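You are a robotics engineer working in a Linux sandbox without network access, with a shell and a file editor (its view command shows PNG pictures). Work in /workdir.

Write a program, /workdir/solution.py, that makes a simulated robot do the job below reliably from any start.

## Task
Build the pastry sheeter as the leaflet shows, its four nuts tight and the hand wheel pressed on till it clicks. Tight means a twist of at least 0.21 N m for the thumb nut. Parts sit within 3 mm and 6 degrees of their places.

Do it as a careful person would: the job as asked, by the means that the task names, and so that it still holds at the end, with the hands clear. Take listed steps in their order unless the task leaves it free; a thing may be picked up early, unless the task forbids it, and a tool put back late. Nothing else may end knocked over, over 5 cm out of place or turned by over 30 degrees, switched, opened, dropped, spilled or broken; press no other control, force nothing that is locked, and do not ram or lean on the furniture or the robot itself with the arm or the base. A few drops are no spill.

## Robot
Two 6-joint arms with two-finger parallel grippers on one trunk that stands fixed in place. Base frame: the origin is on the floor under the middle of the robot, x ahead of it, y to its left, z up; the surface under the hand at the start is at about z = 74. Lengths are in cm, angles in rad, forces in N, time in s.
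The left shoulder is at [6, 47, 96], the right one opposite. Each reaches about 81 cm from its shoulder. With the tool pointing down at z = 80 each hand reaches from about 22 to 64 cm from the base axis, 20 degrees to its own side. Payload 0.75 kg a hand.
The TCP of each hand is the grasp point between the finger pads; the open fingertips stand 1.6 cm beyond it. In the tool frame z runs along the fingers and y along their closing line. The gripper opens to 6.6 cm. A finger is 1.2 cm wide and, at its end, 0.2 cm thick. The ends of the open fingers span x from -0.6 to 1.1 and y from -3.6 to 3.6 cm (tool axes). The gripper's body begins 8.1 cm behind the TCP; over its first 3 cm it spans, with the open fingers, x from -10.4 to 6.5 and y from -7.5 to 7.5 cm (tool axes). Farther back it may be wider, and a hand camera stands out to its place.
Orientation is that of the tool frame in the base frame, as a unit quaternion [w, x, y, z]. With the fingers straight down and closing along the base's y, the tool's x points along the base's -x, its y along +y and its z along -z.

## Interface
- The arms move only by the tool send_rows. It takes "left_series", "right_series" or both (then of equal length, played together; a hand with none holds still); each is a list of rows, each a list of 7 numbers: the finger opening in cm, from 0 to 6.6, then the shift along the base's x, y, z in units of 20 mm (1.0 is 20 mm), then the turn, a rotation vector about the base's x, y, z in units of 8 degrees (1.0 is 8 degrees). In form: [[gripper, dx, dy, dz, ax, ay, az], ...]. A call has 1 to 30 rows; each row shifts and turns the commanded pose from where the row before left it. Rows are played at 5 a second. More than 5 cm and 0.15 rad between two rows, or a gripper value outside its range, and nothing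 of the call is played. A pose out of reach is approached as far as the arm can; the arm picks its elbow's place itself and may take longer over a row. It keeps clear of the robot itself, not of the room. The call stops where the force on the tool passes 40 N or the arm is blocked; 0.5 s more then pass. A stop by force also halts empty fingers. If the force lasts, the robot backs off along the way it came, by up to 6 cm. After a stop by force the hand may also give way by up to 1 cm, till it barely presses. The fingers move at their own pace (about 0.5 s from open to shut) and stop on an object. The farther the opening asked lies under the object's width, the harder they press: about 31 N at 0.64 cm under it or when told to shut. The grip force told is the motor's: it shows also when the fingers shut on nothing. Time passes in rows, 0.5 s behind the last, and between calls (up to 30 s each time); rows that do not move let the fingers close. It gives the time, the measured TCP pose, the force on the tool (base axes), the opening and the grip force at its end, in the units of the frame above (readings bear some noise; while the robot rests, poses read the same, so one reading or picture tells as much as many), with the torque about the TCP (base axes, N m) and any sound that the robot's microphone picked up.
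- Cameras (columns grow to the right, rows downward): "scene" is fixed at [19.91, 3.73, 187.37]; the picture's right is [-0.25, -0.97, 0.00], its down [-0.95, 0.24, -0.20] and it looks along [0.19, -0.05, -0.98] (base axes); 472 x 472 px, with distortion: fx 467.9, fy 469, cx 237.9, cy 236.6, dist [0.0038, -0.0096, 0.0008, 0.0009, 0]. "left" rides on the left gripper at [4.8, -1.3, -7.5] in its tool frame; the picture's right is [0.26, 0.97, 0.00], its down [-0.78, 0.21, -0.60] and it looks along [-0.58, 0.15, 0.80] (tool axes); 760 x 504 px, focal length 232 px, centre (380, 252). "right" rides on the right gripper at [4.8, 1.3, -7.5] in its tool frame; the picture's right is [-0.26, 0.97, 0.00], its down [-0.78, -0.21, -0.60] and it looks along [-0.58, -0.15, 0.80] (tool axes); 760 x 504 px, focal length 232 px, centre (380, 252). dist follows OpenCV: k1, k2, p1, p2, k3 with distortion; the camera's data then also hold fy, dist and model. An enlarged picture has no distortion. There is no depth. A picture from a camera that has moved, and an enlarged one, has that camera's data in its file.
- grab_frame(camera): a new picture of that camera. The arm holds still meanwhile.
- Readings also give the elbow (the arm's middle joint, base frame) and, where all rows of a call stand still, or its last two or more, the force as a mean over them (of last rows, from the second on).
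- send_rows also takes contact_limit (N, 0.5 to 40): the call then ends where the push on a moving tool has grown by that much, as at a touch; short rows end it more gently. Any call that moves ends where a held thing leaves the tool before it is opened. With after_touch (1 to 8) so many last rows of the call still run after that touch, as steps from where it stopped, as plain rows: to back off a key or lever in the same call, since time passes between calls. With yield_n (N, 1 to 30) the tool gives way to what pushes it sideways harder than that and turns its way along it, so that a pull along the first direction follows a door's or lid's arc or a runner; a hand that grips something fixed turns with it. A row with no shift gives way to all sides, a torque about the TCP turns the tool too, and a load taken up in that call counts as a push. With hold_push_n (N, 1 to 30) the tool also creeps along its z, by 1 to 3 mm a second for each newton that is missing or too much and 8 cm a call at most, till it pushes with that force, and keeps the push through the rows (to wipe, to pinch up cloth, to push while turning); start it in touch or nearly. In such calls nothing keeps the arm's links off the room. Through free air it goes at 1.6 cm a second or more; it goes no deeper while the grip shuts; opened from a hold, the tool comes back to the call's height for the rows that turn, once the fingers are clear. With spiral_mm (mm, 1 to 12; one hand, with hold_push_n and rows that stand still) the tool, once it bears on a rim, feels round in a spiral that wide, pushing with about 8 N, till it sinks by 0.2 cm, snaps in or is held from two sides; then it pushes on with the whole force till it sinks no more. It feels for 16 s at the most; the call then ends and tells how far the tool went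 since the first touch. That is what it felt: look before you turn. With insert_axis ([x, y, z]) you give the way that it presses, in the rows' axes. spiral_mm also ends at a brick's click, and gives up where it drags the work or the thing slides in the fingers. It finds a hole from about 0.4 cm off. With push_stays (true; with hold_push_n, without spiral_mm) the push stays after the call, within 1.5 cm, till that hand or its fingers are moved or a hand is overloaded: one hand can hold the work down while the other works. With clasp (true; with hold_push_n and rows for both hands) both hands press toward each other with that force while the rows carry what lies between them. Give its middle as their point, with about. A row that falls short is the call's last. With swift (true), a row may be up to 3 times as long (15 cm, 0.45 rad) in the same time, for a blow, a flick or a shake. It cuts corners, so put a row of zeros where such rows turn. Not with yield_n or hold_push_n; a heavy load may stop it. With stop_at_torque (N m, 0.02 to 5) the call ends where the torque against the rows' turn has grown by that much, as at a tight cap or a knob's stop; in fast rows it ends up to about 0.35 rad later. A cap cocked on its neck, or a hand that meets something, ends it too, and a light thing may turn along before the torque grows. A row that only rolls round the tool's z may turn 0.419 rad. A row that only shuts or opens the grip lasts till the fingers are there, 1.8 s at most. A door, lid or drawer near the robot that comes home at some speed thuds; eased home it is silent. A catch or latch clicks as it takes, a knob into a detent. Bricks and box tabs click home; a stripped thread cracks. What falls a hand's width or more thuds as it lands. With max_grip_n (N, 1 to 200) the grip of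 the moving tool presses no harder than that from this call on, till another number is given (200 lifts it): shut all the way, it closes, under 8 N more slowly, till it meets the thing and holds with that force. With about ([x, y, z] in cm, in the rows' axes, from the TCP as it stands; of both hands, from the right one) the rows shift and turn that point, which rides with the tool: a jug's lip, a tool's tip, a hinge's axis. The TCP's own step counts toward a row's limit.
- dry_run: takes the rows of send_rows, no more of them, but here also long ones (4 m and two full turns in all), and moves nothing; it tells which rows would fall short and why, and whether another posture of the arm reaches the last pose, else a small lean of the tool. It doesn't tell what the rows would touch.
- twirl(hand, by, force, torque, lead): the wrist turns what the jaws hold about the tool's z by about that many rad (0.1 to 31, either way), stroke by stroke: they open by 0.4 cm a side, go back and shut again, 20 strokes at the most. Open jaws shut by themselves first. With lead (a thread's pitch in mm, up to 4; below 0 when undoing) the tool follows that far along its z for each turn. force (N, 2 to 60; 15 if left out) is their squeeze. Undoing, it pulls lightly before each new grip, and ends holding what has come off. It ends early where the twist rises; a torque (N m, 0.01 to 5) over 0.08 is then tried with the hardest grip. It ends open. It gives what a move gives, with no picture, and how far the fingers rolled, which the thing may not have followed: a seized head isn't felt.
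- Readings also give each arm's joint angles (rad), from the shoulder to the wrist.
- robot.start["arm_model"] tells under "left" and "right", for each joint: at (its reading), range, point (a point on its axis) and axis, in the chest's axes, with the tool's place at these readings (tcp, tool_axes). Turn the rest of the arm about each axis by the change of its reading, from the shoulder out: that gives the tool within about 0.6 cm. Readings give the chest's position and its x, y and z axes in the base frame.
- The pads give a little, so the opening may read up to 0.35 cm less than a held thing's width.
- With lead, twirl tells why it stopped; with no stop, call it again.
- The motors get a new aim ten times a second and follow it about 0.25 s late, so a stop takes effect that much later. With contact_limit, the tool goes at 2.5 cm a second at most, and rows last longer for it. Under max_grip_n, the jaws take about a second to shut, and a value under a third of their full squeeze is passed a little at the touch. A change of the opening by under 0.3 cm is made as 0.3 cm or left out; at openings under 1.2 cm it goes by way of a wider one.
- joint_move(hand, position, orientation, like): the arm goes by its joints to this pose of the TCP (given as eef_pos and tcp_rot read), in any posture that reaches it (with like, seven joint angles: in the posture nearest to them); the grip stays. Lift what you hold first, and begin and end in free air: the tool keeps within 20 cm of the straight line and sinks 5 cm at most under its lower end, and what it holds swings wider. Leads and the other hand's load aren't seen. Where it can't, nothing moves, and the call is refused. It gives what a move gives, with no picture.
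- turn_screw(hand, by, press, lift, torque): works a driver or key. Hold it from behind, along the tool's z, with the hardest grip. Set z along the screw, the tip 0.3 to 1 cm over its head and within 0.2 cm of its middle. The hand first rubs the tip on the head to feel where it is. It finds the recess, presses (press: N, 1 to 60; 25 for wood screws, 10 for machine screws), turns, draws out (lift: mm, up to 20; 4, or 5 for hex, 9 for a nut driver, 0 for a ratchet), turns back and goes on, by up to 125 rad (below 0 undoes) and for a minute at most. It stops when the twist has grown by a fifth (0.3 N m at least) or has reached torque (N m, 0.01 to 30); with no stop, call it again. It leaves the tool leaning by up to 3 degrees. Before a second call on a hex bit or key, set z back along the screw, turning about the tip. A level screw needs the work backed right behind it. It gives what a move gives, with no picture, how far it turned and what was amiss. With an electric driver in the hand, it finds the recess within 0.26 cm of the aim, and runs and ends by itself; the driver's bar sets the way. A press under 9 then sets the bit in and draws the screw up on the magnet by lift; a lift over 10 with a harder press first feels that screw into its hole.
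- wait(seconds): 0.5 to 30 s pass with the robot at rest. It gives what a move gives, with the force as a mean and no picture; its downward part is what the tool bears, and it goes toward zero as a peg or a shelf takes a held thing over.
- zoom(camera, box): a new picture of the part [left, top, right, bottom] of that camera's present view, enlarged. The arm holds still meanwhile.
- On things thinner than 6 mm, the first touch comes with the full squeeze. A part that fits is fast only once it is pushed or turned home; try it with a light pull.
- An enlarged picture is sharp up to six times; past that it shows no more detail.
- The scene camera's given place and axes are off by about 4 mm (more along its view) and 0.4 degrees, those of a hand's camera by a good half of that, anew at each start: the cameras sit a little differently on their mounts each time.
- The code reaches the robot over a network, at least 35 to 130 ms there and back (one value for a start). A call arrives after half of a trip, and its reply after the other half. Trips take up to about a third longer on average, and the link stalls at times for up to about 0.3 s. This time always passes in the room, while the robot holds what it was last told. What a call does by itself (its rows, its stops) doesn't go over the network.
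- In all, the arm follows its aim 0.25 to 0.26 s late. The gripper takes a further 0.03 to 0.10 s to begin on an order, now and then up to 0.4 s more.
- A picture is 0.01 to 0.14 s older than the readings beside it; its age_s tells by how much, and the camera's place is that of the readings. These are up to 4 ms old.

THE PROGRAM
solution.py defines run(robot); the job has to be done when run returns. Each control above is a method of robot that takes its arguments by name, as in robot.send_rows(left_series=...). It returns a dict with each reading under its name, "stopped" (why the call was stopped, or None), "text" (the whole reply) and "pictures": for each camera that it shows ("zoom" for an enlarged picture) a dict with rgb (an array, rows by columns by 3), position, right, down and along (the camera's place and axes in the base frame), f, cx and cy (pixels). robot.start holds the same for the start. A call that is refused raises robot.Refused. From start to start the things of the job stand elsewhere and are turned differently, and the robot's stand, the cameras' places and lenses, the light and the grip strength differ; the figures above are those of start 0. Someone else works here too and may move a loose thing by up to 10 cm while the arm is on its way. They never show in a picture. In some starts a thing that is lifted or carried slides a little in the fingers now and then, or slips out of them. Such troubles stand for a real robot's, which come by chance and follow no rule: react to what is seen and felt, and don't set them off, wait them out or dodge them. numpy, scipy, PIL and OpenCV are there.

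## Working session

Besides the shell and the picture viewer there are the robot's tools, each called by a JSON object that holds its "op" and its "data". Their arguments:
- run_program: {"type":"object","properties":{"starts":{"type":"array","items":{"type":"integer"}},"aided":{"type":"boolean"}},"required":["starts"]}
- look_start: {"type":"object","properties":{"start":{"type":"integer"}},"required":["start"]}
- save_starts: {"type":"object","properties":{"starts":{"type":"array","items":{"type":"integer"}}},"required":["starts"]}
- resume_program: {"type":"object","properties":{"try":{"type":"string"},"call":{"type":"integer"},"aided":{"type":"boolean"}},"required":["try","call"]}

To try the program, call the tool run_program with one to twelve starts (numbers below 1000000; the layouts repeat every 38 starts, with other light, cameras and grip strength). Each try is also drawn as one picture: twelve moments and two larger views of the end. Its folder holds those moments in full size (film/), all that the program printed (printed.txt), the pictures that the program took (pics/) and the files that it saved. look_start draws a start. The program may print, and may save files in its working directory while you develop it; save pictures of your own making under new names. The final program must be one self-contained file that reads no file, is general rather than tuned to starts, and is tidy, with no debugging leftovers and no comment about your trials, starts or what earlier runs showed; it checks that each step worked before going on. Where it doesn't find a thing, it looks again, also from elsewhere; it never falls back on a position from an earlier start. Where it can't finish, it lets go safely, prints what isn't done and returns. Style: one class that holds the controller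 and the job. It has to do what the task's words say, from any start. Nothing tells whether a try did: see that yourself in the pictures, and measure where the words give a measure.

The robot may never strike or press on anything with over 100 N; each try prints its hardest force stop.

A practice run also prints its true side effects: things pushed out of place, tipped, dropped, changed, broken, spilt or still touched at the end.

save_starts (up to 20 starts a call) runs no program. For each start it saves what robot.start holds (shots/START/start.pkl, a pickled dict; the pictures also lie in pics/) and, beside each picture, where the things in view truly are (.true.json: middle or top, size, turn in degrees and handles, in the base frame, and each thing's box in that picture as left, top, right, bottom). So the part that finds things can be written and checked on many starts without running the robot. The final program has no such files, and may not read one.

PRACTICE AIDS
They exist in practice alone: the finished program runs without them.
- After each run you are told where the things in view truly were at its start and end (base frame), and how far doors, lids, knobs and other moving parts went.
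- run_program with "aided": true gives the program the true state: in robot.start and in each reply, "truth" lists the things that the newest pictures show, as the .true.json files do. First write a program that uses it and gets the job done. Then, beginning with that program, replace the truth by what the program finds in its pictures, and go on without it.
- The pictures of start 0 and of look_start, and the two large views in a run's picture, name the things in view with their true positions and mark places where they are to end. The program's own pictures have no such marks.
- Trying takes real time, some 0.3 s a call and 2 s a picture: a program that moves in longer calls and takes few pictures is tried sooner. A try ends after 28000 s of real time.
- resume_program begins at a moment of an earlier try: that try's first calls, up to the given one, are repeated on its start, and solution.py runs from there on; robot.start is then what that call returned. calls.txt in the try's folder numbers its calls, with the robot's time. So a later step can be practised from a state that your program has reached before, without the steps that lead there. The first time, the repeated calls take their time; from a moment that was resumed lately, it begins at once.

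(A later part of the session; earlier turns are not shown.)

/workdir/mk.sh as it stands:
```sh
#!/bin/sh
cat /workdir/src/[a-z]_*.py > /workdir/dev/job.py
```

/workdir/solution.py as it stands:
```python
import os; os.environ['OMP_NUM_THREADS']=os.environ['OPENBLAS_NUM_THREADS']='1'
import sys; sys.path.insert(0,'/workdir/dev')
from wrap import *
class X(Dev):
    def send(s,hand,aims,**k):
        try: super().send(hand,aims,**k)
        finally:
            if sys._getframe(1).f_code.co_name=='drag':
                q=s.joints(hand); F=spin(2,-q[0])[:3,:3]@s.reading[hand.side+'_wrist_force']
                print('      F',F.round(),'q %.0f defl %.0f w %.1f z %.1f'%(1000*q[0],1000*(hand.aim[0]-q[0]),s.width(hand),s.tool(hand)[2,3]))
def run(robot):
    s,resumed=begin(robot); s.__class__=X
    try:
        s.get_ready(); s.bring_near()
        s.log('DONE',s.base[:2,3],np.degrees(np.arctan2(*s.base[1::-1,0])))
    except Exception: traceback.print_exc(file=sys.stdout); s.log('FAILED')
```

```bash
cd /workdir && cat src/f_looking.py
```

```text
    # ------------------------------------------------------------ looking

    def zoom(self, camera, centre, half):
        """An enlarged picture round a pixel; half is half its height, and it is kept inside the picture."""
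        size = self.lenses[camera].size
        half = size / size[1] * min(half, size[1] / 2)
        centre = np.clip(centre, half, size - half)
        box_corners = np.rint(np.r_[centre - half, centre + half]).astype(int).tolist()
        return self.robot.zoom(camera=camera, box=box_corners)["pictures"]["zoom"]

    def scene_view(self):
        """The work area as one picture, put together from enlarged pieces."""
        whole = self.robot.grab_frame(camera="scene")["pictures"]["scene"]
        lens, pose = self.lenses["scene"], camera_pose(whole)
        grid = np.array(list(product(*(np.linspace(*span, 30) for span in WORK_AREA), (TABLE,))))
        places = pixels(lens, carry(inverse(pose), grid))
        places = places[((places > 0) & (places < lens.size)).all(1)]
        coarse = cv2.resize(whole["rgb"], None, fx=3, fy=3).astype(np.float32)
        canvas = coarse.copy()
        third = lens.size[1] / 3
        for cell in np.unique(places // third, axis=0):
            piece = self.zoom("scene", (cell + 0.5) * third, third / 2 + 4)
            scale = 3 * lens.focal / piece["f"]
            offset = 3 * lens.centre - 0.5 - scale * (np.array([piece["cx"], piece["cy"]]) - 0.5)
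            warp = np.c_[scale * np.eye(2), offset], canvas.shape[1::-1]
            fine = cv2.warpAffine(piece["rgb"].astype(np.float32), *warp)
            covered = cv2.warpAffine(np.ones(piece["rgb"].shape[:2], np.float32), *warp) > 0.999
            canvas[covered] = fine[covered] * np.median((coarse[covered] + 1) / (fine[covered] + 1), 0)
        view = make_view(canvas, 3 * lens.focal, 3 * lens.centre, self.scene_error @ pose)
        view.hand = None
        return view

    def hand_view(self, hand, points=None, margin=1.5):
        """A picture from a hand's camera, enlarged to the points if any are given."""
        lens = self.lenses[hand.side]
        centre, half = lens.centre, lens.size[1]
        if points is not None:
            local = carry(inverse(self.tool(hand) @ hand.mount @ hand.skew), points)
            pad = margin * lens.focal / np.maximum(local[:, 2:], 3)
            low, high = (np.clip(pixels(lens, local) + sign * pad, 0, lens.size) for sign in (-1, 1))
            centre = (low.min(0) + high.max(0)) / 2
            half = max(90, *((high.max(0) - low.min(0)) / 2 * lens.size[1] / lens.size))
        picture = self.zoom(hand.side, centre, half)
        joints = joints_for(hand.side, camera_pose(picture) @ inverse(hand.mount), 60.5)[0]
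        tool = tool_at(hand.side, joints + hand.offsets)
        view = make_view(picture["rgb"], picture["f"], (picture["cx"], picture["cy"]),
                         tool @ hand.mount @ hand.skew)
        view.hand, view.joints, view.tool = hand, joints, tool
        return view

    def aimed_at(self, view, part=None):
        """The view with everything but the given part, or the base, standing in the way."""
        things = [(other.kind.shape, other.pose) for other in self.parts if other is not part and not self.holder(other)]
        if part is not None and self.base is not None:
            things.append((BASE.shape, self.base))
        for hand in self.hands:
            fingers = gripper(round(self.width(hand), 1))
            if hand is view.hand:
                fingers = sketch(planes=fingers.planes[-4:] - (0, 0, 0, 0.15), bounds=fingers.bounds[-4:])
            things.append((fingers, self.tool(hand)))
            if hand.part and hand.part is not part:
                things.append((hand.part.kind.shape, self.held_pose(hand)))
        view.blockers = join(*(moved(shape, inverse(view.pose) @ pose) for shape, pose in things))
        return view

    def close_view(self, hand, part, margin=1.5):
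        return self.aimed_at(self.hand_view(hand, carry(part.pose, part.kind.shape.corners), margin), part)

    def spot(self, view):
        """Add the parts that the view shows and that are not known yet."""
        table, _ = counter_top(view)
        for sought in KINDS[1:]:
            alike = (LONG_ROLLER, SHORT_ROLLER) if sought is SHORT_ROLLER else (sought,)
            wanted = [k for k in alike for _ in range(k.count - sum(part.kind is k for part in self.parts))]
            if not wanted or sought is LONG_ROLLER:
                continue
            free = ~np.any([self.scenery] + [footprint(*thing) for thing in self.standing(stands=False)], 0)
            self.aimed_at(view, sought)
            stray, places = any(k.name in self.lost for k in wanted), []
            fits = [(upright(found.pose @ inverse(stance), TABLE) @ stance,
                     found.score - sum(self.distrust(k, found.pose) for k in alike))
                    for stance in sought.stances[:None if stray else 1]
                    for found in find(view, sought, shift(0, 0, TABLE) @ stance, len(wanted) + 2, table, free)]
            for pose, score in sorted(fits, key=lambda both: -both[1]):
                if len(places) < len(wanted) and all(length(pose[:2, 3] - other[:2, 3]) > 2 for other, _ in places):
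                    places.append((pose, score))
            if wanted[0] is LONG_ROLLER:
                places = [(max(pose @ turn(2, [0, 180]), key=lambda end: stub_evidence(view, end)), score)
                          for pose, score in places]
                places.sort(key=lambda place: -stub_evidence(view, place[0]))
            for k, (pose, score) in zip(wanted, places):
                self.note(k, pose, score, stray)

    def distrust(self, part, pose):
        """What a match loses for lying in the scenery, or where the part was sought in vain."""
        misses = sum(name == part.name and length(pose[:2, 3] - place) < 2 for name, place in self.misses)
        return 0.1 * misses + 0.17 * self.scenery[cell_of(pose[:3, 3])]

    def open_seats(self, part):
        return [seat for seat in SEATS if seat.kind is part and part is not WHEEL and not self.part_on(seat)]

    def fit_on(self, view, seat):
        """Fit a part where it belongs; being there counts in its favour."""
        found = fit(view, seat.kind.shape, self.base @ seat.pose, doubt(0.7, 0.07), (7, 4, 3))
        found.score += 0.08 * self.is_on(seat, found.pose) * (found.score > seat.kind.sure)
        return found

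    def is_on(self, seat, pose, play=0.3, height=0.25):
        """Whether a part in a pose lies on its seat: both its ends within the play, and level."""
        local, reach = inverse(self.base @ seat.pose) @ pose, seat.kind.shape.corners[:16, 0].max()
        aside = length(local[:2, 3]) + reach * abs(local[1, 0]) * (seat.kind is not NUT) / 2
        rolls = seat.kind is LONG_ROLLER or seat.kind is SHORT_ROLLER
        level = abs(local[2, 0]) < 0.04 if rolls else local[2, 2] > np.cos(np.radians(5))
        return aside < play and -0.3 < local[2, 3] < height and level and (seat.kind is not LONG_ROLLER or local[0, 0] > 0)

    def make_out(self, view, part, centre, radius, without=(), rivals=()):
        """Fit a part that has come to rest near a point, in any stance and on anything; rivals are fits to beat."""
        heights, image = height_map(self.world(without=without)), from_above(view, TABLE)
        bare = image[image.any(-1) & (heights == TABLE) & ~self.scenery]
        poses = resting_poses(part, centre, radius, heights)
        poses += [pose for _, pose in self.stands if on_stand(part, pose) and length(pose[:3, 3] - centre) < radius + 4
                  and all(apart(pose, other.pose)[0] > 3 for other in self.parts)]
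        fits = [*rivals, *fits_near(view, part.shape, poses, 0.85, ANYHOW, tries=24, pitch=0.4),
                *(self.fit_on(view, seat) for seat in self.open_seats(part))]
        for found in fits:
            found.score *= credit(part.shape, found.seen)
            if len(bare):
                tone = np.percentile(bare, 70, 0) * (1.3 if part.colour == "black" else 1)
                found.score *= np.sqrt(colour_match(view, part, found.pose, tone, ["steel", "wood", "green"]))
            found.score -= self.distrust(part, found.pose)
        return max(fits, key=lambda found: found.score)

    def note(self, part, pose, score, stray):
        """Add a part to the known ones.  A stray one may lie in any way, and is to be looked at closely."""
        self.parts.append(Record(kind=part, pose=pose, seat=None, fast=False, relays=0, stray=stray, unsure=stray,
                                 doubt=20 * max(0.0, (0.6 if stray else 0.5) - score)))

    def overview(self):
        for hand in self.hands:
            self.park(hand)
        return self.scene_view()

    def find_base(self):
        view = self.overview()
        table, bare = counter_top(view)
        bases = find(view, BASE, shift(0, 0, TABLE), 1, table, np.ones(bare.shape, bool))
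        if not bases:
            raise RuntimeError("the base is not to be seen")
        self.base = upright(bases[0].pose, TABLE)

    def find_machine(self):
        """Look whether a knock has shifted the machine, first from afar and then from close by."""
        shape = join(BASE.shape, *(moved(part.kind.shape, part.seat.pose) for part in self.parts if part.seat))
        self.shift_machine(locate(self.overview(), shape, poses_round(self.base, range(-20, 21, 4)), 5.0, LEVEL), 0.8)
        hand = self.hands_near(self.base[:3, 3])[0]
        self.look_from_above(hand, self.base[:3, 3] + 4 * UP)
        self.shift_machine(self.sight_base(hand, 1.5, LEVEL), 0.2)
        self.knocked = False

    def shift_machine(self, found, least_shift):
        pose = upright(found.pose, TABLE)
        if found.score > 0.35 and np.dot(apart(pose, self.base), (1, 0.15)) > least_shift:
            for part in self.parts:
                part.pose = pose @ inverse(self.base) @ part.pose if part.seat else part.pose
            self.base = pose

    def survey(self):
        """Look over the whole table, forget the parts that are gone from their places, and find the missing ones."""
        if self.knocked:
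            self.find_machine()
        view = self.overview()
        table, _ = counter_top(view)
        for part in [part for part in self.loose() if part.unsure or not part.stray]:
            found = recognise(self.aimed_at(view, part), part.kind, part.pose, table)
            view.blockers = sketch()
            if found.score < 0.25 and found.seen > 0.6 * len(visible_edges(view, part.kind.shape, part.pose).points):
                self.forget(part)
        self.spot(view)
        self.map_table(view)

    def search(self, sought):
        """If a part of a kind is missing or doubtful, look for it with the hands' cameras, from where it was lost."""
        doubtful = [part for part in self.loose() if part.kind is sought and part.doubt > 2][:1]
        for part in doubtful:
            self.forget(part)
        if sum(part.kind is sought for part in self.parts) == sought.count:
            return
        origin, best, enough = self.lost.get(sought.name, self.base[:2, 3]), Record(score=0.0), sought.sure + 0.15
        grid = sorted(product((26, 41, 56), range(-54, 52, 15)), key=lambda place: length(place - origin))
        for rank, place in product((0, 1), [part.pose[:2, 3] for part in doubtful] + [origin] + grid):
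            target, half = np.r_[place, TABLE + 2], 10 + sought.shape.bounds[0, 3]
            hand = self.hands_near(target)[rank]
            if self.look_from_above(hand, target):
                view = self.aimed_at(self.hand_view(hand, target + rectangle((-half, half), (-half, half), 0)), sought)
                rivals = [locate(view, sought.shape, part.pose[None], 2.0, ANYHOW) for part in doubtful]
                best = max(best, self.make_out(view, sought, target, 9.0, (), rivals), key=lambda found: found.score)
                if best.score > enough:
                    self.note(sought, best.pose, 1.0, True)
                    return self.claim_seat(self.parts[-1])
                enough = max(enough - 0.03, sought.sure + 0.07)
        raise LookupError(f"a {sought.name} is nowhere to be seen")

    def hands_near(self, point):
        return sorted(self.hands, key=lambda hand: length(point - SHOULDER[hand.side]))

    def look_from_above(self, hand, target):
        """Bring a hand's camera close over a point; False if the arm cannot."""
        tools, distances = vantages(hand, target)
        if len(tools):
            self.make_room(hand)
            self.travel(hand, tools[np.argmin(distances + strain(hand, tools))], 4.0)
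        return len(tools) > 0

    def loose(self):
        return [part for part in self.parts if not (part.seat or self.holder(part))]

    def forget(self, part):
        self.parts = [other for other in self.parts if other is not part]

    def map_table(self, view):
        """Note the stands, and where the table is bare or only hidden by a known part."""
        known = [pose[:2, 3] for _, pose in self.stands]
        self.stands += [(part.kind.stand, part.pose) for part in self.parts if on_stand(part.kind, part.pose)
                        and all(length(part.pose[:2, 3] - place) > 3 for place in known)]
        covered = np.any([footprint(*thing, view.pose[:3, 3]) for thing in self.standing()], 0)
        bare = counter_top(view)[1] | cv2.dilate(covered.astype(np.uint8), np.ones((13, 13)))
        self.bare = cv2.morphologyEx(bare, cv2.MORPH_CLOSE, np.ones((7, 7))) > 0
        behind = np.abs(GROUND[0, :, 1] - self.base[1, 3]) < 25
        for hand in self.hands:
            hand.far_edge = max(FAR_EDGE, np.percentile((GROUND[..., 0] * self.bare).max(0)[behind], 10) - 2)

    def map_scenery(self):
        """Note the wide stretches that show neither the table nor the job's things; the hands keep above them."""
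        other = cv2.morphologyEx(np.uint8(~self.bare), cv2.MORPH_CLOSE, np.ones((25, 25)))
        self.scenery = cv2.morphologyEx(np.pad(other, 60, "edge"), cv2.MORPH_OPEN, np.ones((61, 61)))[60:-60, 60:-60] > 0
        for hand in self.hands:
            hand.floor = TABLE + 2.5 * self.scenery
        for part in self.parts:
            part.doubt += 20 * self.distrust(part.kind, part.pose)

    # ------------------------------------------------------------ calibrating

    def lookouts(self, hand, target):
        """The vantages of a point from which a hand learns the most about its arm."""
        tools, distance = vantages(hand, target)
        joints = joints_for(hand.side, tools)[0]
        errors = 1e-3 * np.diag(ARM_ERRORS)
        cameras = tool_at(hand.side, joints[:, None] + errors[:, :6]) @ hand.mount @ [to_pose(e[6:]) for e in errors]
        motions = shift(*-target) @ cameras @ inverse(tools @ hand.mount)[:, None] @ shift(*target)
        effects = 1e3 * np.c_[20 * motions[..., (2, 0, 1), (1, 2, 0)], motions[..., :3, 3]]
        effects = np.concatenate([effects, np.tile(np.eye(6)[2:5], (len(tools), 1, 1))], 1)
        gains = effects @ effects.transpose(0, 2, 1) / (0.03 * (distance / 25) ** 2)[:, None, None] ** 2
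        chosen = []
        for _ in range(5):
            chosen.append(np.argmax(np.linalg.slogdet(np.eye(15) + gains[chosen].sum(0) + gains)[1]))
        return tools[sorted(chosen, key=lambda k: joints[k, 5])]

    def sight_base(self, hand, span, prior):
        """Fit the base in a hand's picture; what the picture says of the camera's place comes with it."""
        view = self.aimed_at(self.hand_view(hand, carry(self.base, BASE.shape.corners), span + 1))
        found = locate(view, BASE.shape, poses_round(self.base, (0, -4, 4) if span > 2 else (0,)), span, prior)
        found.view, found.seen_as = view, inverse(view.pose) @ found.pose
        return found

    def adjust(self):
        """Find the joint offsets, the cameras' skew and the base's place that explain all sightings best."""
        floor = inverse(doubt(0.06, 0.03))
        sightings = [(k, hand, found, np.linalg.cholesky(inverse(inverse(found.weight) + floor)).T)
                     for k, hand in enumerate(self.hands) for found in hand.sightings]

        def unpack(x):
            return x[:24].reshape(2, 12) * ARM_ERRORS, nudged(self.base, np.r_[0, 0, x[24] / 10, x[25:], 0])

        def misfit(x):
            arms, base = unpack(x)
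            errors = [root @ step_between(base, tool_at(hand.side, found.view.joints + arms[k, :6]) @ hand.mount
                                          @ to_pose(arms[k, 6:]) @ found.seen_as) for k, hand, found, root in sightings]
            return np.r_[np.ravel(errors), x[:24], x[24:] / 3]

        solution = least_squares(misfit, np.zeros(27), loss="soft_l1", f_scale=2.0)
        arms, self.base = unpack(solution.x)
        for hand, arm in zip(self.hands, arms):
            hand.offsets, hand.skew = arm[:6], to_pose(arm[6:])
        return np.sqrt((solution.fun[:-27].reshape(-1, 6) ** 2).mean(1))

    def calibrate(self):
        """Let each arm look at the base from several postures, and learn where its tool truly is."""
        first_guess = self.base
        for hand in self.hands:
            hand.sightings = []
        for hand in self.hands_near(self.base[:3, 3]):
            for tool in self.lookouts(hand, self.base[:3, 3] + 4 * UP):
                self.travel(hand, tool, 4.0)
                found = self.sight_base(hand, 5.0 if len(hand.sightings) < 2 else 2.0, doubt(5, 3))
                if found.score > 0.3:
                    hand.sightings.append(found)
                    misfits = self.adjust()
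            self.park(hand)
            if len(hand.sightings) < 3 or np.median(misfits) > 3:
                raise RuntimeError("the sightings of the base do not agree")
        self.scene_error = shift(*(self.base - first_guess)[:3, 3]) @ self.scene_error
        self.base = max(self.base @ turn(2, [0, 180]), key=self.base_evidence)
        for hand in self.hands:
            hand.sightings = []

    def base_evidence(self, base):
        fits = (fit(found.view, BASE.shape, found.pose @ inverse(self.base) @ base, doubt(0.3, 0.1), (3,))
                for hand in self.hands for found in hand.sightings)
        return sum(found.score for found in fits)
```

```bash
cd /workdir && ./mk.sh && sed 's/^P_DROP=.*/P_DROP=0.0/' dev/main_drop.py > dev/main_quick.py && cp dev/main_quick.py solution.py && cat dev/resume.txt; rm -f dev/resume.txt dev/keepviews; cat dev/ev.sh; df -h /workdir | tail -1; free -m | head -2
```

```text
#!/bin/sh
for d in /workdir/runs/$1*; do echo "== $(basename $d)"; grep 'rouble\|NUDGE\|PUSH\|MACHINE\|Giving\|FLIPPED\|HEARD\|STOP\|SHORT\|SEEK\|DONE\|FAILED\|Error\|INJECT\|MAKE_OUT\|survey.*r[0-9]' $d/log.txt | grep -v 'sank and bears\|raise \|injected\|thud\|rouble: stopped' | sed 's/send_rows stopped in//; s/  */ /g; s/; the commanded.*//' | cut -c1-${2:-110} | uniq -c | sed 's/^ *1 *//' | head -${3:-30}; done
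/dev/vda        252G  5.4G   76G   7% /
               total        used        free      shared  buff/cache   available
Mem:            3984         332        3539          13         342        3652cat: dev/resume.txt: No such file or directory
```

{"op": "run_program", "data": {"starts": [4,16,22,25]}}

```text
start 4: the program ran to its end; ended at 1367 s after 812 calls; force stops 0; side effects: none; picture: runs/043_start4/film.png
truly, at the start (base frame, cm): sheeter base middle [49.6, -11.5, 81.1], turned -176.0 degrees; black bearing block middle [33.4, -25.6, 76.1], turned -69.0 degrees; black bearing block middle [30.6, -31.8, 76.1], turned -80.0 degrees; red bearing block middle [34.5, -38.1, 76.2], turned -123.0 degrees; red bearing block middle [31.3, -46.2, 76.2], turned 100.0 degrees; white bearing block middle [33.5, -52.4, 75.2], turned -77.0 degrees; white bearing block middle [55.7, -45.2, 75.2], turned -82.0 degrees; long-axle roller middle [32.5, 16.2, 77.0], turned -172.0 degrees; short-axle roller middle [39.8, 18.8, 77.0], turned -172.0 degrees; steel dough bed middle [51.9, 10.6, 75.4], turned -99.0 degrees; yellow dough guide middle [59.2, -25.8, 74.9], turned 37.0 degrees; steel dough bed middle [60.8, 9.2, 75.4], turned -99.0 degrees; yellow dough guide middle [63.4, -32.8, 74.9], turned 161.0 degrees; bridge plate middle [45.5, -40.0, 75.5], turned -90.0 degrees; thumb nut middle [32.3, -2.7, 74.7], turned -32.0 degrees; thumb nut middle [46.5, -25.2, 74.7], turned 177.0 degrees
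truly, at the end (base frame, cm): sheeter base middle [49.6, -11.5, 81.1], turned -176.0 degrees; black bearing block middle [58.4, -10.9, 77.5], turned 4.0 degrees; black bearing block middle [40.8, -12.2, 77.5], turned -176.0 degrees; red bearing block middle [58.4, -10.9, 81.8], turned -176.0 degrees; red bearing block middle [40.8, -12.2, 81.8], turned 4.0 degrees; white bearing block middle [40.8, -12.1, 85.2], turned -176.0 degrees; long-axle roller middle [48.2, -11.6, 79.6], turned -86.0 degrees; short-axle roller middle [49.7, -11.5, 84.0], turned -86.0 degrees; steel dough bed middle [50.0, -16.9, 81.2], turned -176.0 degrees; yellow dough guide middle [43.3, -6.4, 82.4], turned -177.0 degrees; steel dough bed middle [49.3, -5.9, 81.2], turned -176.0 degrees; yellow dough guide middle [55.2, -5.6, 82.4], turned -176.0 degrees; bridge plate middle [49.6, -11.5, 87.9], turned 4.0 degrees; thumb nut middle [40.6, -9.3, 88.5], turned -153.0 degrees; thumb nut middle [58.5, -13.7, 88.5], turned 142.0 degrees; thumb nut middle [58.2, -8.1, 88.5], turned 80.0 degrees

start 16: the program ran to its end; ended at 1152 s after 798 calls; force stops 5, the hardest at 40 N; side effects: none; picture: runs/043_start16/film.png
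truly, at the start (base frame, cm): sheeter base middle [47.0, 7.5, 81.1], turned -90.0 degrees; black bearing block middle [31.7, -7.9, 76.1], turned -76.0 degrees; black bearing block middle [31.4, -13.2, 76.1], turned -98.0 degrees; red bearing block middle [33.2, -17.6, 76.2], turned -96.0 degrees; red bearing block middle [30.6, -24.7, 76.2], turned -91.0 degrees; white bearing block middle [56.5, -14.0, 75.2], turned -60.0 degrees; white bearing block middle [32.3, -30.2, 75.2], turned 79.0 degrees; long-axle roller middle [31.3, 36.5, 77.0], turned 173.0 degrees; short-axle roller middle [39.0, 37.1, 77.0], turned 173.0 degrees; steel dough bed middle [52.0, 30.5, 75.4], turned -97.0 degrees; yellow dough guide middle [62.9, 5.8, 74.9], turned 143.0 degrees; steel dough bed middle [60.9, 29.4, 75.4], turned -97.0 degrees; yellow dough guide middle [67.2, -33.1, 74.9], turned 78.0 degrees; bridge plate middle [44.6, -19.6, 75.5], turned -86.0 degrees; thumb nut middle [28.9, 4.0, 74.7], turned -147.0 degrees; thumb nut middle [33.5, -1.1, 74.7], turned 1.0 degrees
truly, at the end (base frame, cm): sheeter base middle [47.0, 7.5, 81.1], turned -90.0 degrees; black bearing block middle [47.1, -1.2, 77.5], turned 90.0 degrees; black bearing block middle [47.0, 16.4, 77.5], turned 90.0 degrees; red bearing block middle [47.0, 16.4, 81.8], turned -90.0 degrees; red bearing block middle [47.1, -1.2, 81.8], turned 90.0 degrees; white bearing block middle [47.1, -1.2, 85.2], turned -90.0 degrees; white bearing block middle [47.0, 16.3, 85.2], turned 90.0 degrees; long-axle roller middle [47.0, 6.2, 79.6], turned -180.0 degrees; short-axle roller middle [47.1, 7.5, 84.0], turned -180.0 degrees; steel dough bed middle [52.5, 7.5, 81.2], turned -90.0 degrees; yellow dough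 guide middle [41.6, 1.4, 82.4], turned -90.0 degrees; steel dough bed middle [41.6, 7.6, 81.2], turned 90.0 degrees; yellow dough guide middle [41.5, 13.6, 82.4], turned -90.0 degrees; bridge plate middle [47.0, 7.5, 87.9], turned -90.0 degrees; thumb nut middle [44.2, -1.3, 88.5], turned 177.0 degrees; thumb nut middle [49.8, -1.3, 88.5], turned -77.0 degrees

start 22: the program ran to its end; ended at 916 s after 545 calls; force stops 7, the hardest at 40 N; side effects: none; picture: runs/043_start22/film.png
truly, at the start (base frame, cm): sheeter base middle [50.1, 1.2, 81.1], turned -93.0 degrees; black bearing block middle [43.3, -14.9, 76.1], turned -86.0 degrees; black bearing block middle [33.7, -19.0, 76.1], turned 94.0 degrees; red bearing block middle [63.3, -15.7, 76.2], turned 141.0 degrees; red bearing block middle [50.2, -43.5, 76.2], turned -86.0 degrees; white bearing block middle [34.5, -33.6, 75.2], turned -79.0 degrees; white bearing block middle [30.8, -39.9, 75.2], turned -61.0 degrees; long-axle roller middle [30.9, 26.6, 77.0], turned 169.0 degrees; short-axle roller middle [38.6, 26.6, 77.0], turned 169.0 degrees; steel dough bed middle [49.5, 29.0, 75.4], turned -101.0 degrees; yellow dough guide middle [72.1, -26.3, 74.9], turned -121.0 degrees; steel dough bed middle [58.3, 27.2, 75.4], turned -101.0 degrees; yellow dough guide middle [56.9, -16.3, 74.9], turned -7.0 degrees; bridge plate middle [45.5, -30.0, 75.5], turned -90.0 degrees; thumb nut middle [35.3, 9.9, 74.7], turned -99.0 degrees; thumb nut middle [30.5, 1.8, 74.7], turned 69.0 degrees
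truly, at the end (base frame, cm): sheeter base middle [50.1, 1.2, 81.1], turned -93.0 degrees; black bearing block middle [50.5, 10.1, 77.5], turned -93.0 degrees; black bearing block middle [49.7, -7.6, 77.5], turned -94.0 degrees; red bearing block middle [63.3, -15.7, 76.2], turned 141.0 degrees; red bearing block middle [50.2, -43.5, 76.2], turned -86.0 degrees; white bearing block middle [34.5, -33.6, 75.2], turned -79.0 degrees; white bearing block middle [30.8, -39.9, 75.2], turned -61.0 degrees; long-axle roller middle [50.2, 5.1, 80.2], turned 65.0 degrees; short-axle roller middle [38.6, 26.6, 77.0], turned 169.0 degrees; steel dough bed middle [55.6, 1.0, 81.2], turned 87.0 degrees; yellow dough guide middle [44.9, 7.4, 82.4], turned -94.0 degrees; steel dough bed middle [44.6, 1.4, 81.2], turned -94.0 degrees; yellow dough guide middle [44.2, -4.5, 82.4], turned -94.0 degrees; bridge plate middle [45.5, -30.0, 75.5], turned -90.0 degrees; thumb nut middle [35.3, 9.9, 74.7], turned -99.0 degrees; thumb nut middle [30.5, 1.8, 74.7], turned 69.0 degrees

start 25: the program ran to its end; ended at 1851 s after 958 calls; force stops 13, the hardest at 40 N; side effects: sh wheel is still touched; sh drive is still touched; picture: runs/043_start25/film.png
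truly, at the start (base frame, cm): sheeter base middle [37.9, 1.9, 81.1], turned -94.0 degrees; black bearing block middle [28.9, -13.2, 76.1], turned -88.0 degrees; black bearing block middle [25.3, -17.4, 76.1], turned -91.0 degrees; red bearing block middle [28.5, -22.2, 76.2], turned -78.0 degrees; red bearing block middle [26.9, -28.2, 76.2], turned -92.0 degrees; white bearing block middle [28.8, -33.0, 75.2], turned -93.0 degrees; white bearing block middle [38.7, -38.8, 75.2], turned -86.0 degrees; long-axle roller middle [25.9, 30.7, 77.0], turned 178.0 degrees; short-axle roller middle [33.5, 32.0, 77.0], turned 178.0 degrees; steel dough bed middle [43.1, 27.3, 75.4], turned -81.0 degrees; yellow dough guide middle [51.0, -30.7, 74.9], turned -42.0 degrees; steel dough bed middle [52.0, 28.7, 75.4], turned -81.0 degrees; yellow dough guide middle [53.0, -22.7, 74.9], turned 29.0 degrees; bridge plate middle [39.2, -21.7, 75.5], turned -91.0 degrees; thumb nut middle [53.6, 3.7, 74.7], turned 48.0 degrees; thumb nut middle [54.5, -3.3, 74.7], turned 173.0 degrees
truly, at the end (base frame, cm): sheeter base middle [38.0, 2.3, 81.1], turned -94.0 degrees; black bearing block middle [37.5, -6.5, 77.5], turned -94.0 degrees; black bearing block middle [38.6, 11.1, 77.5], turned 87.0 degrees; red bearing block middle [38.6, 11.0, 81.8], turned 88.0 degrees; red bearing block middle [37.5, -6.5, 81.8], turned 87.0 degrees; white bearing block middle [38.6, 11.0, 85.3], turned 88.0 degrees; white bearing block middle [40.0, -6.1, 88.8], turned -84.0 degrees; long-axle roller middle [39.0, 0.7, 85.3], turned -142.0 degrees; short-axle roller middle [38.1, 2.3, 79.6], turned -4.0 degrees; steel dough bed middle [43.5, 1.9, 81.2], turned 86.0 degrees; yellow dough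 guide middle [32.1, -3.4, 82.4], turned -94.0 degrees; steel dough bed middle [32.6, 2.7, 81.2], turned -95.0 degrees; yellow dough guide middle [32.9, 8.5, 82.4], turned 86.0 degrees; bridge plate middle [38.0, 2.7, 89.8], turned -94.0 degrees; thumb nut middle [53.6, 3.7, 74.7], turned 48.0 degrees; thumb nut middle [54.5, -3.3, 74.7], turned 173.0 degrees
```

```bash
cd /workdir && ls runs | tail -4 && dev/ev.sh $(ls runs | tail -1 | cut -c1-3) 130 30
```

```text
043_start16
043_start22
043_start25
043_start4
== 043_start16
63 MAKE_OUT dough gui r3 sc 0.16 n 150 at [67.9 3.3 74.3] up 4/92 1s
Trouble: the dough guide is not where it was
76 m2 survey dogu(66,13)r0
81 MAKE_OUT dough gui r3 sc 0.75= n 136 at [66.2 13. 73.8] up 0/90 1s
152 SEEK [ 0.1 3.3 -20.1] [-0.2 -0.5 -0.2]
181 SEEK [ -0.9 1.5 -13.3] [-1. -0.2 -0.1]
STOP 268 row 2 (right hand): the force on the tool passed its limit at 40 N (the readings are from
268 SEEK [ 0.1 0.2 -0.1] [-0.1 -0.4 0. ]
STOP 270 row 2 (right hand): the force on the tool passed its limit at 40 N (the readings are from
270 SEEK [-0.2 -0. -0.1] [ 0.3 -0.4 -0.3]
272 SEEK [ 0.2 -0.4 -17. ] [0.2 0.7 0.2]
Trouble: the black block does not go on
409 SEEK [ -0.6 0.5 -73.9] [ 0.3 -3.1 0. ]
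STOP 428 row 5 (right hand): the held thing left the tool
441 m14 survey rebl(32,-15)r0
446 MAKE_OUT red block r3 sc 0.76= n 182 at [ 31.4 -14.3 73.6] up 0/90 2s
573 SEEK [ -1.2 1.1 -29.6] [-0.3 -0.7 -0.4]
STOP 605 row 2 (right hand): the force on the tool passed its limit at 40 N (the readings are from
605 SEEK [ 0. 0.2 -0.3] [0.1 0.2 0.3]
STOP 607 row 2 (right hand): the force on the tool passed its limit at 40 N (the readings are from
607 SEEK [ 0. 0.2 -0.5] [ 0. -0.3 -0.3]
STOP 609 row 2 (right hand): the force on the tool passed its limit at 40 N (the readings are from
609 SEEK [ 0.4 0. -3.3] [ 0.8 -0.4 -0.1]
Trouble: the bridge plate does not go on
640 SEEK [-0.6 -1. -6.5] [ 1.7 0.2 -0.1]
HEARD 678 heard: snap
678 SEEK [ 2.3 20.1 -0.3] [-0.3 -0.2 -0.6]
798 m28 DONE cpu 115
== 043_start22
164 MAKE_OUT dough gui r3 sc 0.92= n 138 at [28.4 5.7 73.7] up 2/88 1s
271 SEEK [ -2. 0.4 -46.9] [-0.6 -0.5 -0.3]
STOP 302 row 2 (left hand): the force on the tool passed its limit at 40 N (the readings are from 
STOP 305 row 10 (left hand): the force on the tool passed its limit at 40 N (the readings are from
STOP 308 row 9 (left hand): the force on the tool passed its limit at 40 N (the readings are from 
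322 m10 MACHINE sc 0.63 mm[0.1 0.8 4.1] deg[ 0.1 -0.3 0. ]
326 m10 MACHINE sc 0.54 mm[ 0.4 0.1 -0.5] deg[ 0.2 -0.2 0.2]
STOP 327 row 13 (left hand): the force on the tool passed its limit at 40 N (the readings are from
340 m10 MACHINE sc 0.63 mm[0.1 0.9 4.1] deg[ 0.1 -0.3 0. ]
344 m10 MACHINE sc 0.37 mm[1.4 2.8 0.1] deg[0.1 0.1 2.1]
STOP 345 row 12 (left hand): the force on the tool passed its limit at 40 N (the readings are from
STOP 347 row 6 (left hand): the force on the tool passed its limit at 40 N (the readings are from 
STOP 349 row 8 (left hand): the force on the tool passed its limit at 40 N (the readings are from 
360 m11 MACHINE sc 0.62 mm[-1.5 -1.8 5.3] deg[ 0.4 -0.3 -2.3]
362 m11 MACHINE sc 0.45 mm[-1.2 -8.2 -1. ] deg[-0. 0.1 1.3]
372 m11 survey loro(32,39)?6r0
376 MAKE_OUT long-axle r9 sc 0.54 n 161 at [38.5 34.4 79.4] up 26/81 8s
380 MAKE_OUT long-axle r9 sc 0.57 n 113 at [46.2 -4.5 85.2] up 22/106 8s
384 MAKE_OUT long-axle r3 sc 0.55 n 150 at [49.1 -1.2 83.9] up 16/91 2s
FLIPPED long-axle roller
Trouble: the long-axle roller was not between the fingers
412 MAKE_OUT long-axle r9 sc 0.54 n 184 at [50.2 3.6 79.9] up 28/105 8s
416 MAKE_OUT long-axle r9 sc 0.55 n 106 at [ 48.7 -12.1 78.9] up 21/69 8s
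419 MAKE_OUT long-axle r3 sc 0.53 n 133 at [ 47.6 -13.4 79.4] up 16/76 2s
423 MAKE_OUT long-axle r3 sc 0.51 n 144 at [ 48.8 -16.4 79.4] up 20/72 2s
435 MAKE_OUT long-axle r3 sc 0.42 n 133 at [ 46.9 -18.1 81.3] up 42/51 2s
Trouble: the long-axle roller was not between the fingers
454 m14 survey loro(32,39)?6r0
458 MAKE_OUT long-axle r9 sc 0.51 n 159 at [38.9 34.4 79.1] up 26/79 8s
461 MAKE_OUT long-axle r9 sc 0.41 n 212 at [ 51.5 -14.4 81.4] up 50/41 8s
== 043_start25
129 SEEK [ -1.8 -1.6 -13.1] [ 1.2 -0.7 0. ]
251 MAKE_OUT long-axle r9 sc 0.48 n 100 at [26. 32.3 77. ] up 2/88 8s
255 MAKE_OUT long-axle r9 sc 0.63 n 96 at [33.3 2. 83.2] up 32/95 8s
258 MAKE_OUT long-axle r3 sc 0.42 n 105 at [32.9 -0.6 83.6] up 13/77 2s
FLIPPED long-axle roller
260 MAKE_OUT long-axle r3 sc 0.33 n 189 at [32.6 1.5 83.6] up 3/87 2s
Trouble: the long-axle roller is not where it was
273 m9 survey loro(26,32)?4r0
279 MAKE_OUT long-axle r9 sc 0.46= n 86 at [26. 32.3 76.8] up 0/90 8s
283 MAKE_OUT long-axle r9 sc 0.57 n 123 at [41.9 6.7 83.7] up 32/91 8s
285 MAKE_OUT long-axle r3 sc 0.38 n 138 at [42.4 6.6 87.4] up 52/117 2s
Trouble: the long-axle roller is not where it was
296 m10 survey loro(26,32)?4r0
302 MAKE_OUT long-axle r9 sc 0.52 n 152 at [33.3 32.3 77.6] up 48/88 8s
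306 MAKE_OUT long-axle r9 sc 0.47 n 125 at [41.9 6.9 83.7] up 32/91 8s
308 MAKE_OUT long-axle r9 sc 0.46 n 151 at [30.8 7.4 85.2] up 2/88 8s
310 MAKE_OUT long-axle r3 sc 0.54= n 114 at [33.6 32.1 77. ] up 8/89 2s
408 SEEK [ -1.5 1.6 -49.3] [ 0.1 -0.4 -1.3]
417 MAKE_OUT short-axl r3 sc 0.28 n 140 at [37.5 31. 77.2] up 44/71 2s
Trouble: the short-axle roller is not where it was
428 m14 survey shro(26,32)?3r0
434 MAKE_OUT short-axl r9 sc 0.49 n 94 at [26. 32.3 77.2] up 2/92 7s
438 MAKE_OUT short-axl r9 sc 0.31 n 105 at [38. 1.9 83.9] up 0/90 7s
442 MAKE_OUT short-axl r9 sc 0.52= n 119 at [26.1 32.2 76.8] up 1/91 7s
446 MAKE_OUT short-axl r3 sc 0.69= n 129 at [26.1 32.4 76.9] up 10/91 1s
Trouble: the fingers do not get round the white block
571 SEEK [ -2.3 0.6 -22. ] [ 0.1 -5. -0. ]
601 SEEK [ 0.7 1.6 -7. ] [ 0.5 0. -0.1]
608 MAKE_OUT hand whee r3 sc 0.21 n 261 at [ 73.4 -16. 76.9] up 133/47 3s
Trouble: the hand wheel is not where it was
== 043_start4
93 SEEK [ 3.2 0.5 -9.5] [-0.1 0.4 0.7]
106 m4 NUDGE dough bed [61.1 9.47] [-4. 0.]
109 MAKE_OUT dough bed r9 sc 0.84 n 171 at [57.9 9.3 74.7] up 5/91 3s
112 MAKE_OUT dough bed r3 sc 0.84= n 145 at [57.6 9.2 74.9] up 0/90 1s
285 SEEK [ -1.8 -5.6 -20. ] [ 3.1 -0.8 0.7]
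287 SEEK [ -0.6 0.9 -72.8] [-1. -0.8 1.7]
Trouble: the black block is not to be seen on its seat
308 MAKE_OUT black blo r9 sc 0.61 n 113 at [ 57.8 -14.3 79.6] up 75/165 12s
313 MAKE_OUT black blo r3 sc 0.63 n 111 at [ 59.3 -13.7 79.7] up 140/69 2s
FLIPPED black block
Trouble: the black block is out of reach
330 MAKE_OUT black blo r9 sc 0.53 n 131 at [ 58.4 -10.9 75.3] up 0/90 12s
334 MAKE_OUT black blo r9 sc 0.59 n 125 at [ 58.4 -10.9 75.3] up 0/90 12s
387 MAKE_OUT long-axle r9 sc 0.67= n 95 at [ 49.6 -11.5 80.8] up 7/97 8s
Trouble: the long-axle roller is out of reach
398 m14 survey loro(39,29)?7r0
402 MAKE_OUT long-axle r9 sc 0.41 n 109 at [42.1 19.5 77.7] up 33/97 8s
405 MAKE_OUT long-axle r9 sc 0.48 n 94 at [ 57.6 -15.3 80.7] up 34/76 8s
409 MAKE_OUT long-axle r9 sc 0.42 n 111 at [ 49.6 -11.5 80.7] up 9/94 8s
413 MAKE_OUT long-axle r9 sc 0.59 n 113 at [ 44.6 -16.8 81.7] up 49/81 8s
418 MAKE_OUT long-axle r3 sc 0.36 n 161 at [ 49.5 -11.5 79.5] up 3/93 2s
Trouble: the long-axle roller is not where it was
430 m16 survey loro(26,23)?7r0
434 MAKE_OUT long-axle r9 sc 0.39 n 156 at [36.2 25.8 78.5] up 10/83 7s
437 MAKE_OUT long-axle r9 sc 0.50 n 97 at [ 57.4 -15.5 80.9] up 33/77 8s
441 MAKE_OUT long-axle r9 sc 0.43 n 111 at [ 49.6 -11.5 80.7] up 9/94 8s
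Trouble: the long-axle roller is out of reach
452 m17 survey loro(26,23)?7r0
456 MAKE_OUT long-axle r9 sc 0.38 n 156 at [36.3 25.9 78.4] up 11/83 8s
459 MAKE_OUT long-axle r9 sc 0.47 n 102 at [46. -8.6 86.6] up 43/72 8s
```

```bash
cd /workdir && grep -v "settle\| slide " runs/043_start25/log.txt | cut -c1-260 | sed -n '11,16p'; grep -v "settle\| slide " runs/043_start25/log.txt | awk '$1>=240 && $1<=262' | cut -c1-150; echo; tail -5 runs/043_start25/log.txt | cut -c1-200; echo ==22; awk '($1>=280 && $1<=330) || /STOP 3[012]/' runs/043_start22/log.txt | cut -c1-150; echo ==4; awk '($1>=275 && $1<=300) || ($1>=365 && $1<=390)' runs/043_start4/log.txt | cut -c1-150; dev/ev.sh 043_start4 110 80 | tail -22
```

```text
45 m1 calib base [38.    1.93] yaw -94.2 misfit [0.5 0.6 0.9 0.4 0.6 0.4 0.5 0.8 0.7 0.5] scene [ 0.81 -0.01]
    left [-0.44  0.11 -0.11  1.54 -0.23  0.05] mm[ 0.4  1.3 -0.1] deg[-0.1 -0.1 -0. ]
    right [ 0.95  0.75 -0.94 -2.54  0.21  1.16] mm[ 0.9 -0.3  1. ] deg[-0.  -0.1 -0.1]
54 m2 survey brpl(39,-22) dobe(43,28) dobe(52,29) loro(26,32)?2 shro(33,32)?2 hawh(71,-19) rebl(27,-28) rebl(29,-22) blbl(29,-13) blbl(26,-17)?0 whbl(39,-39) whbl(29,-33) dogu(53,-23) dogu(51,-31) thnu(55,-3) thnu(24,-2) thnu(54,4) thnu(56,15)
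54 m2 plan dough bed 0s cost 3.5 left -1.5/+10 
    56 sight dough bed sc 0.82 n 190 mm[-0.9 -0.3 -0.9] deg[0.2 0.3 0. ]
    247 check_seated black blo sc 0.65 n 137 mm[ 0.8  0.6 -0.3] deg[-0.3 -0.3  0.8]
    251 search long-axle sc 0.51 n 100 mm[-4.   3.  -0.2] deg[ 0.  -2.5 -0.2]
    251 MAKE_OUT long-axle r9 sc 0.48 n 100 at [26.  32.3 77. ] up 2/88 8s
    255 search long-axle sc 0.00 n 0 mm[ 0. -0.  0.] deg[ 0.  0. -0.]
    255 MAKE_OUT long-axle r9 sc 0.63 n 96 at [33.3  2.  83.2] up 32/95 8s
255 m8 plan long-axle roller 2s cost 5.7 left +0.0/+10 
    258 sight long-axle sc 0.36 n 177 mm[-26.7  -1.8  -4.8] deg[-0.   1.7  0.7]
    258 MAKE_OUT long-axle r3 sc 0.42 n 105 at [32.9 -0.6 83.6] up 13/77 2s
258 m8 plan long-axle roller 2s cost 5.9 left +0.0/-0 
    260 sight long-axle sc 0.39 n 107 mm[8.3 3.3 0.4] deg[0.  0.5 0.8]
    260 MAKE_OUT long-axle r3 sc 0.33 n 189 at [32.6  1.5 83.6] up 3/87 2s
    262 sight long-axle sc 0.33 n 116 mm[-1.4  2.   0.3] deg[-0.   0.8  0.3]
262 m8 RECOVER [5.23, 2.64]

         ~~~~~~~~~^^^^^^^^^^^^^^
  File "/workdir/dev/job.py", line 2084, in persist
    raise RuntimeError(reason)
RuntimeError: the hand wheel does not click
958 m99 FAILED cpu 261
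==22
    281 sight long-axle sc 0.65 n 131 mm[ 0.8  1.4 -0.2] deg[ 0.  -0.4  1.1]
    282 slide [-2.1  1.4 -2.6] F[ 2. -1.  7.] d30.2
    283 sight long-axle sc 0.63 n 124 mm[-0.2 -0.5 -0.2] deg[-0.  -0.3 -0. ]
    284 settle 1 mm[-0.5  0.7  1. ] deg[ 0.1 -0.3  0.1]
    285 slide [-2.   1.3 -0.6] F[ 1. -1.  7.] d29.8
    286 settle 1 mm[-0.  -0.4 -0. ] deg[ 0.1 -0.  -0. ]
    287 shut 3.95
    288 slide [-0.7  1.5 -1.4] F[ -0.   1. -17.] d30.1
    289 feel long-axle sc 0.67 n 107 mm[ 0.2  0.6 -0.1] deg[ 0.  -0.1 -0. ]
289 m9 plan long-axle roller 2s cost 10.8 left -1.5/+10 
    293 sight_base base sc 0.56 n 76 mm[ 2.2 -0.3  0.1] deg[ 0. -0.  0.]
    294 feel long-axle sc 0.60 n 109 mm[ 0.6 -0.8  0.8] deg[ 0.  -0.6  0. ]
    295 slide [-2.3  0.9 -2.5] F[-16.  18.  -3.] d55.6
    296 sight_base base sc 0.66 n 78 mm[ 0.1 -0.2 -0.2] deg[ 0. -0.  0.]
    297 feel long-axle sc 0.64 n 107 mm[-0.1  0.2 -0.6] deg[-0.   0.7  0.1]
    298 slide [ -3.2   2.1 -12.8] F[ 24. -26. -12.] d55.3
   STOP 302 send_rows stopped in row 2 (left hand): the force on the tool passed its limit at 40 N (the readings are from 
302 m9 RECOVER [3.95, 2.62]
    303 slide [  3.   -3.3 -14. ] F[ 21. -22. -22.] d55.7
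    304 feel long-axle sc 0.63 n 107 mm[-0.4  0.1 -0.3] deg[ 0. -0.  0.]
   STOP 305 send_rows stopped in row 10 (left hand): the force on the tool passed its limit at 40 N (the readings are from
305 m9 RECOVER [3.95, 2.62]
    306 slide [-1.3  0.9 14.5] F[  2.  -2. -12.] d60.0
    307 feel long-axle sc 0.66 n 107 mm[-0.7  0.1 -0.6] deg[-0.  -0.   0.1]
   STOP 308 send_rows stopped in row 9 (left hand): the force on the tool passed its limit at 40 N (the readings are from 
308 m9 RECOVER [3.95, 2.62]
    309 feel long-axle sc 0.70 n 108 mm[ 0.3  0.  -1.2] deg[-0.   0.2  0. ]
322 m10 MACHINE sc 0.63 mm[0.1 0.8 4.1] deg[ 0.1 -0.3  0. ]
    326 sight_base base sc 0.54 n 71 mm[ 0.4  0.1 -0.5] deg[ 0.2 -0.2  0.2]
326 m10 MACHINE sc 0.54 mm[ 0.4  0.1 -0.5] deg[ 0.2 -0.2  0.2]
   STOP 327 send_rows stopped in row 13 (left hand): the force on the tool passed its limit at 40 N (the readings are from
327 m10 RECOVER [3.93, 2.62]
    328 feel long-axle sc 0.57 n 110 mm[-0.6  0.2 -2.4] deg[0.  3.9 0.3]
==4
    277 sight_base base sc 0.53 n 188 mm[ 0.1  0.3 -0.2] deg[-0.  0. -0.]
    278 feel black blo sc 0.66 n 157 mm[-7.5  0.1 -0.6] deg[ 0.   9.2 -0. ]
    279 slide [-1.  -0.4 -3.8] F[-23.  -7.   1.] d57.2
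    280 sight_base base sc 0.51 n 121 mm[ 0.4  0.2 -0. ] deg[-0.  0.  0.]
    281 feel black blo sc 0.67 n 157 mm[-0.1  0.3 -0.2] deg[0.1 0.1 0. ]
    282 slide [0.5 0.5 2.9] F[ 4.  2. -6.] d57.1
    283 settle 1 mm[-1.2 -0.6 -1.2] deg[ 0.2 -0.4  0.3]
    284 slide [0.7 0.1 8.6] F[-4. -2. 10.] d57.0
    285 SEEK [ -1.8  -5.6 -20. ] [ 3.1 -0.8  0.7]
    286 slide [ 0.9 -2.7 11. ] F[-30. -15.   3.] d56.7
    287 SEEK [ -0.6   0.9 -72.8] [-1.  -0.8  1.7]
    288 slide [ 1.1 -2.   0.2] F[ 5. -1.  4.] d56.5
    289 feel black blo sc 0.72 n 104 mm[ 3.7  0.9 -2.9] deg[ 0.9  1.5 -0. ]
    292 check_seated black blo sc 0.24 n 131 mm[ -2.3  -3.4 130.3] deg[ 0.1 -1.5  0.9]
292 m10 RECOVER [6.6, 2.62]
    293 slide [2.5 1.3 4. ] F[ 0.  0. -7.] d58.1
    366 feel long-axle sc 0.59 n 139 mm[ 0.6 -0.1 -0.3] deg[-0.   0.1 -0.2]
366 m13 plan long-axle roller 0s cost 5.6 right +1.4/-20 
    373 sight_base base sc 0.70 n 109 mm[0.1 0.1 0.2] deg[-0. -0.  0.]
    374 feel long-axle sc 0.61 n 138 mm[-1.7  0.3  0.5] deg[0.  0.4 0. ]
    375 slide [-2.  -0.6 -1.7] F[ 7.  8. -4.] d49.9
    378 settle 3 mm[-0.9 -0.   0.8] deg[-0.3 -0.1 -0.3]
    379 slide [-0.1 -0.8  0.9] F[0. 0. 1.] d49.7
    380 slide [1.9 1.4 3. ] F[-13. -13.  -2.] d49.7
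    383 check_seated long-axle sc 0.64 n 211 mm[ 0.4  0.6 11.6] deg[-0.   7.1  0.3]
    387 search long-axle sc 0.74 n 95 mm[-0.3  0.3  1.2] deg[-0.  -0.1 -0.1]
    387 MAKE_OUT long-axle r9 sc 0.67= n 95 at [ 49.6 -11.5  80.8] up 7/97 8s
387 m13 plan long-axle roller 3s None
387 m13 RECOVER [5.23, 4.63]
    388 slide [2.1 0.9 4.2] F[ 0. -0. -8.] d50.8
Trouble: the long-axle roller is not where it was
430 m16 survey loro(26,23)?7r0
434 MAKE_OUT long-axle r9 sc 0.39 n 156 at [36.2 25.8 78.5] up 10/83 7s
437 MAKE_OUT long-axle r9 sc 0.50 n 97 at [ 57.4 -15.5 80.9] up 33/77 8s
441 MAKE_OUT long-axle r9 sc 0.43 n 111 at [ 49.6 -11.5 80.7] up 9/94 8s
Trouble: the long-axle roller is out of reach
452 m17 survey loro(26,23)?7r0
456 MAKE_OUT long-axle r9 sc 0.38 n 156 at [36.3 25.9 78.4] up 11/83 8s
459 MAKE_OUT long-axle r9 sc 0.47 n 102 at [46. -8.6 86.6] up 43/72 8s
463 MAKE_OUT long-axle r9 sc 0.44 n 111 at [ 49.6 -11.5 80.7] up 9/94 8s
467 MAKE_OUT long-axle r9 sc 0.48 n 120 at [ 35.3 -14.9 78.6] up 36/70 8s
470 MAKE_OUT long-axle r3 sc 0.49 n 161 at [ 49.7 -11.5 79.5] up 1/91 2s
496 SEEK [ 0.3 -0.8 -15.5] [0.2 0.2 0.1]
523 SEEK [ -0.5 -1.2 -53.1] [ 2.2 -0.9 -0.8]
606 MAKE_OUT white blo r3 sc 0.22 n 106 at [ 34.3 -55.6 75.3] up 74/92 2s
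Trouble: the white block is not where it was
617 m24 survey whbl(31,-43)r0
621 MAKE_OUT white blo r3 sc 0.90= n 180 at [ 31.1 -43.1 73.9] up 1/90 2s
699 SEEK [20.1 1.2 -0.3] [0.1 0.3 0.3]
HEARD 700 heard: snap
700 SEEK [ 4.3 -2.3 2.6] [-1.6 2.7 1.9]
812 m34 DONE cpu 310
```

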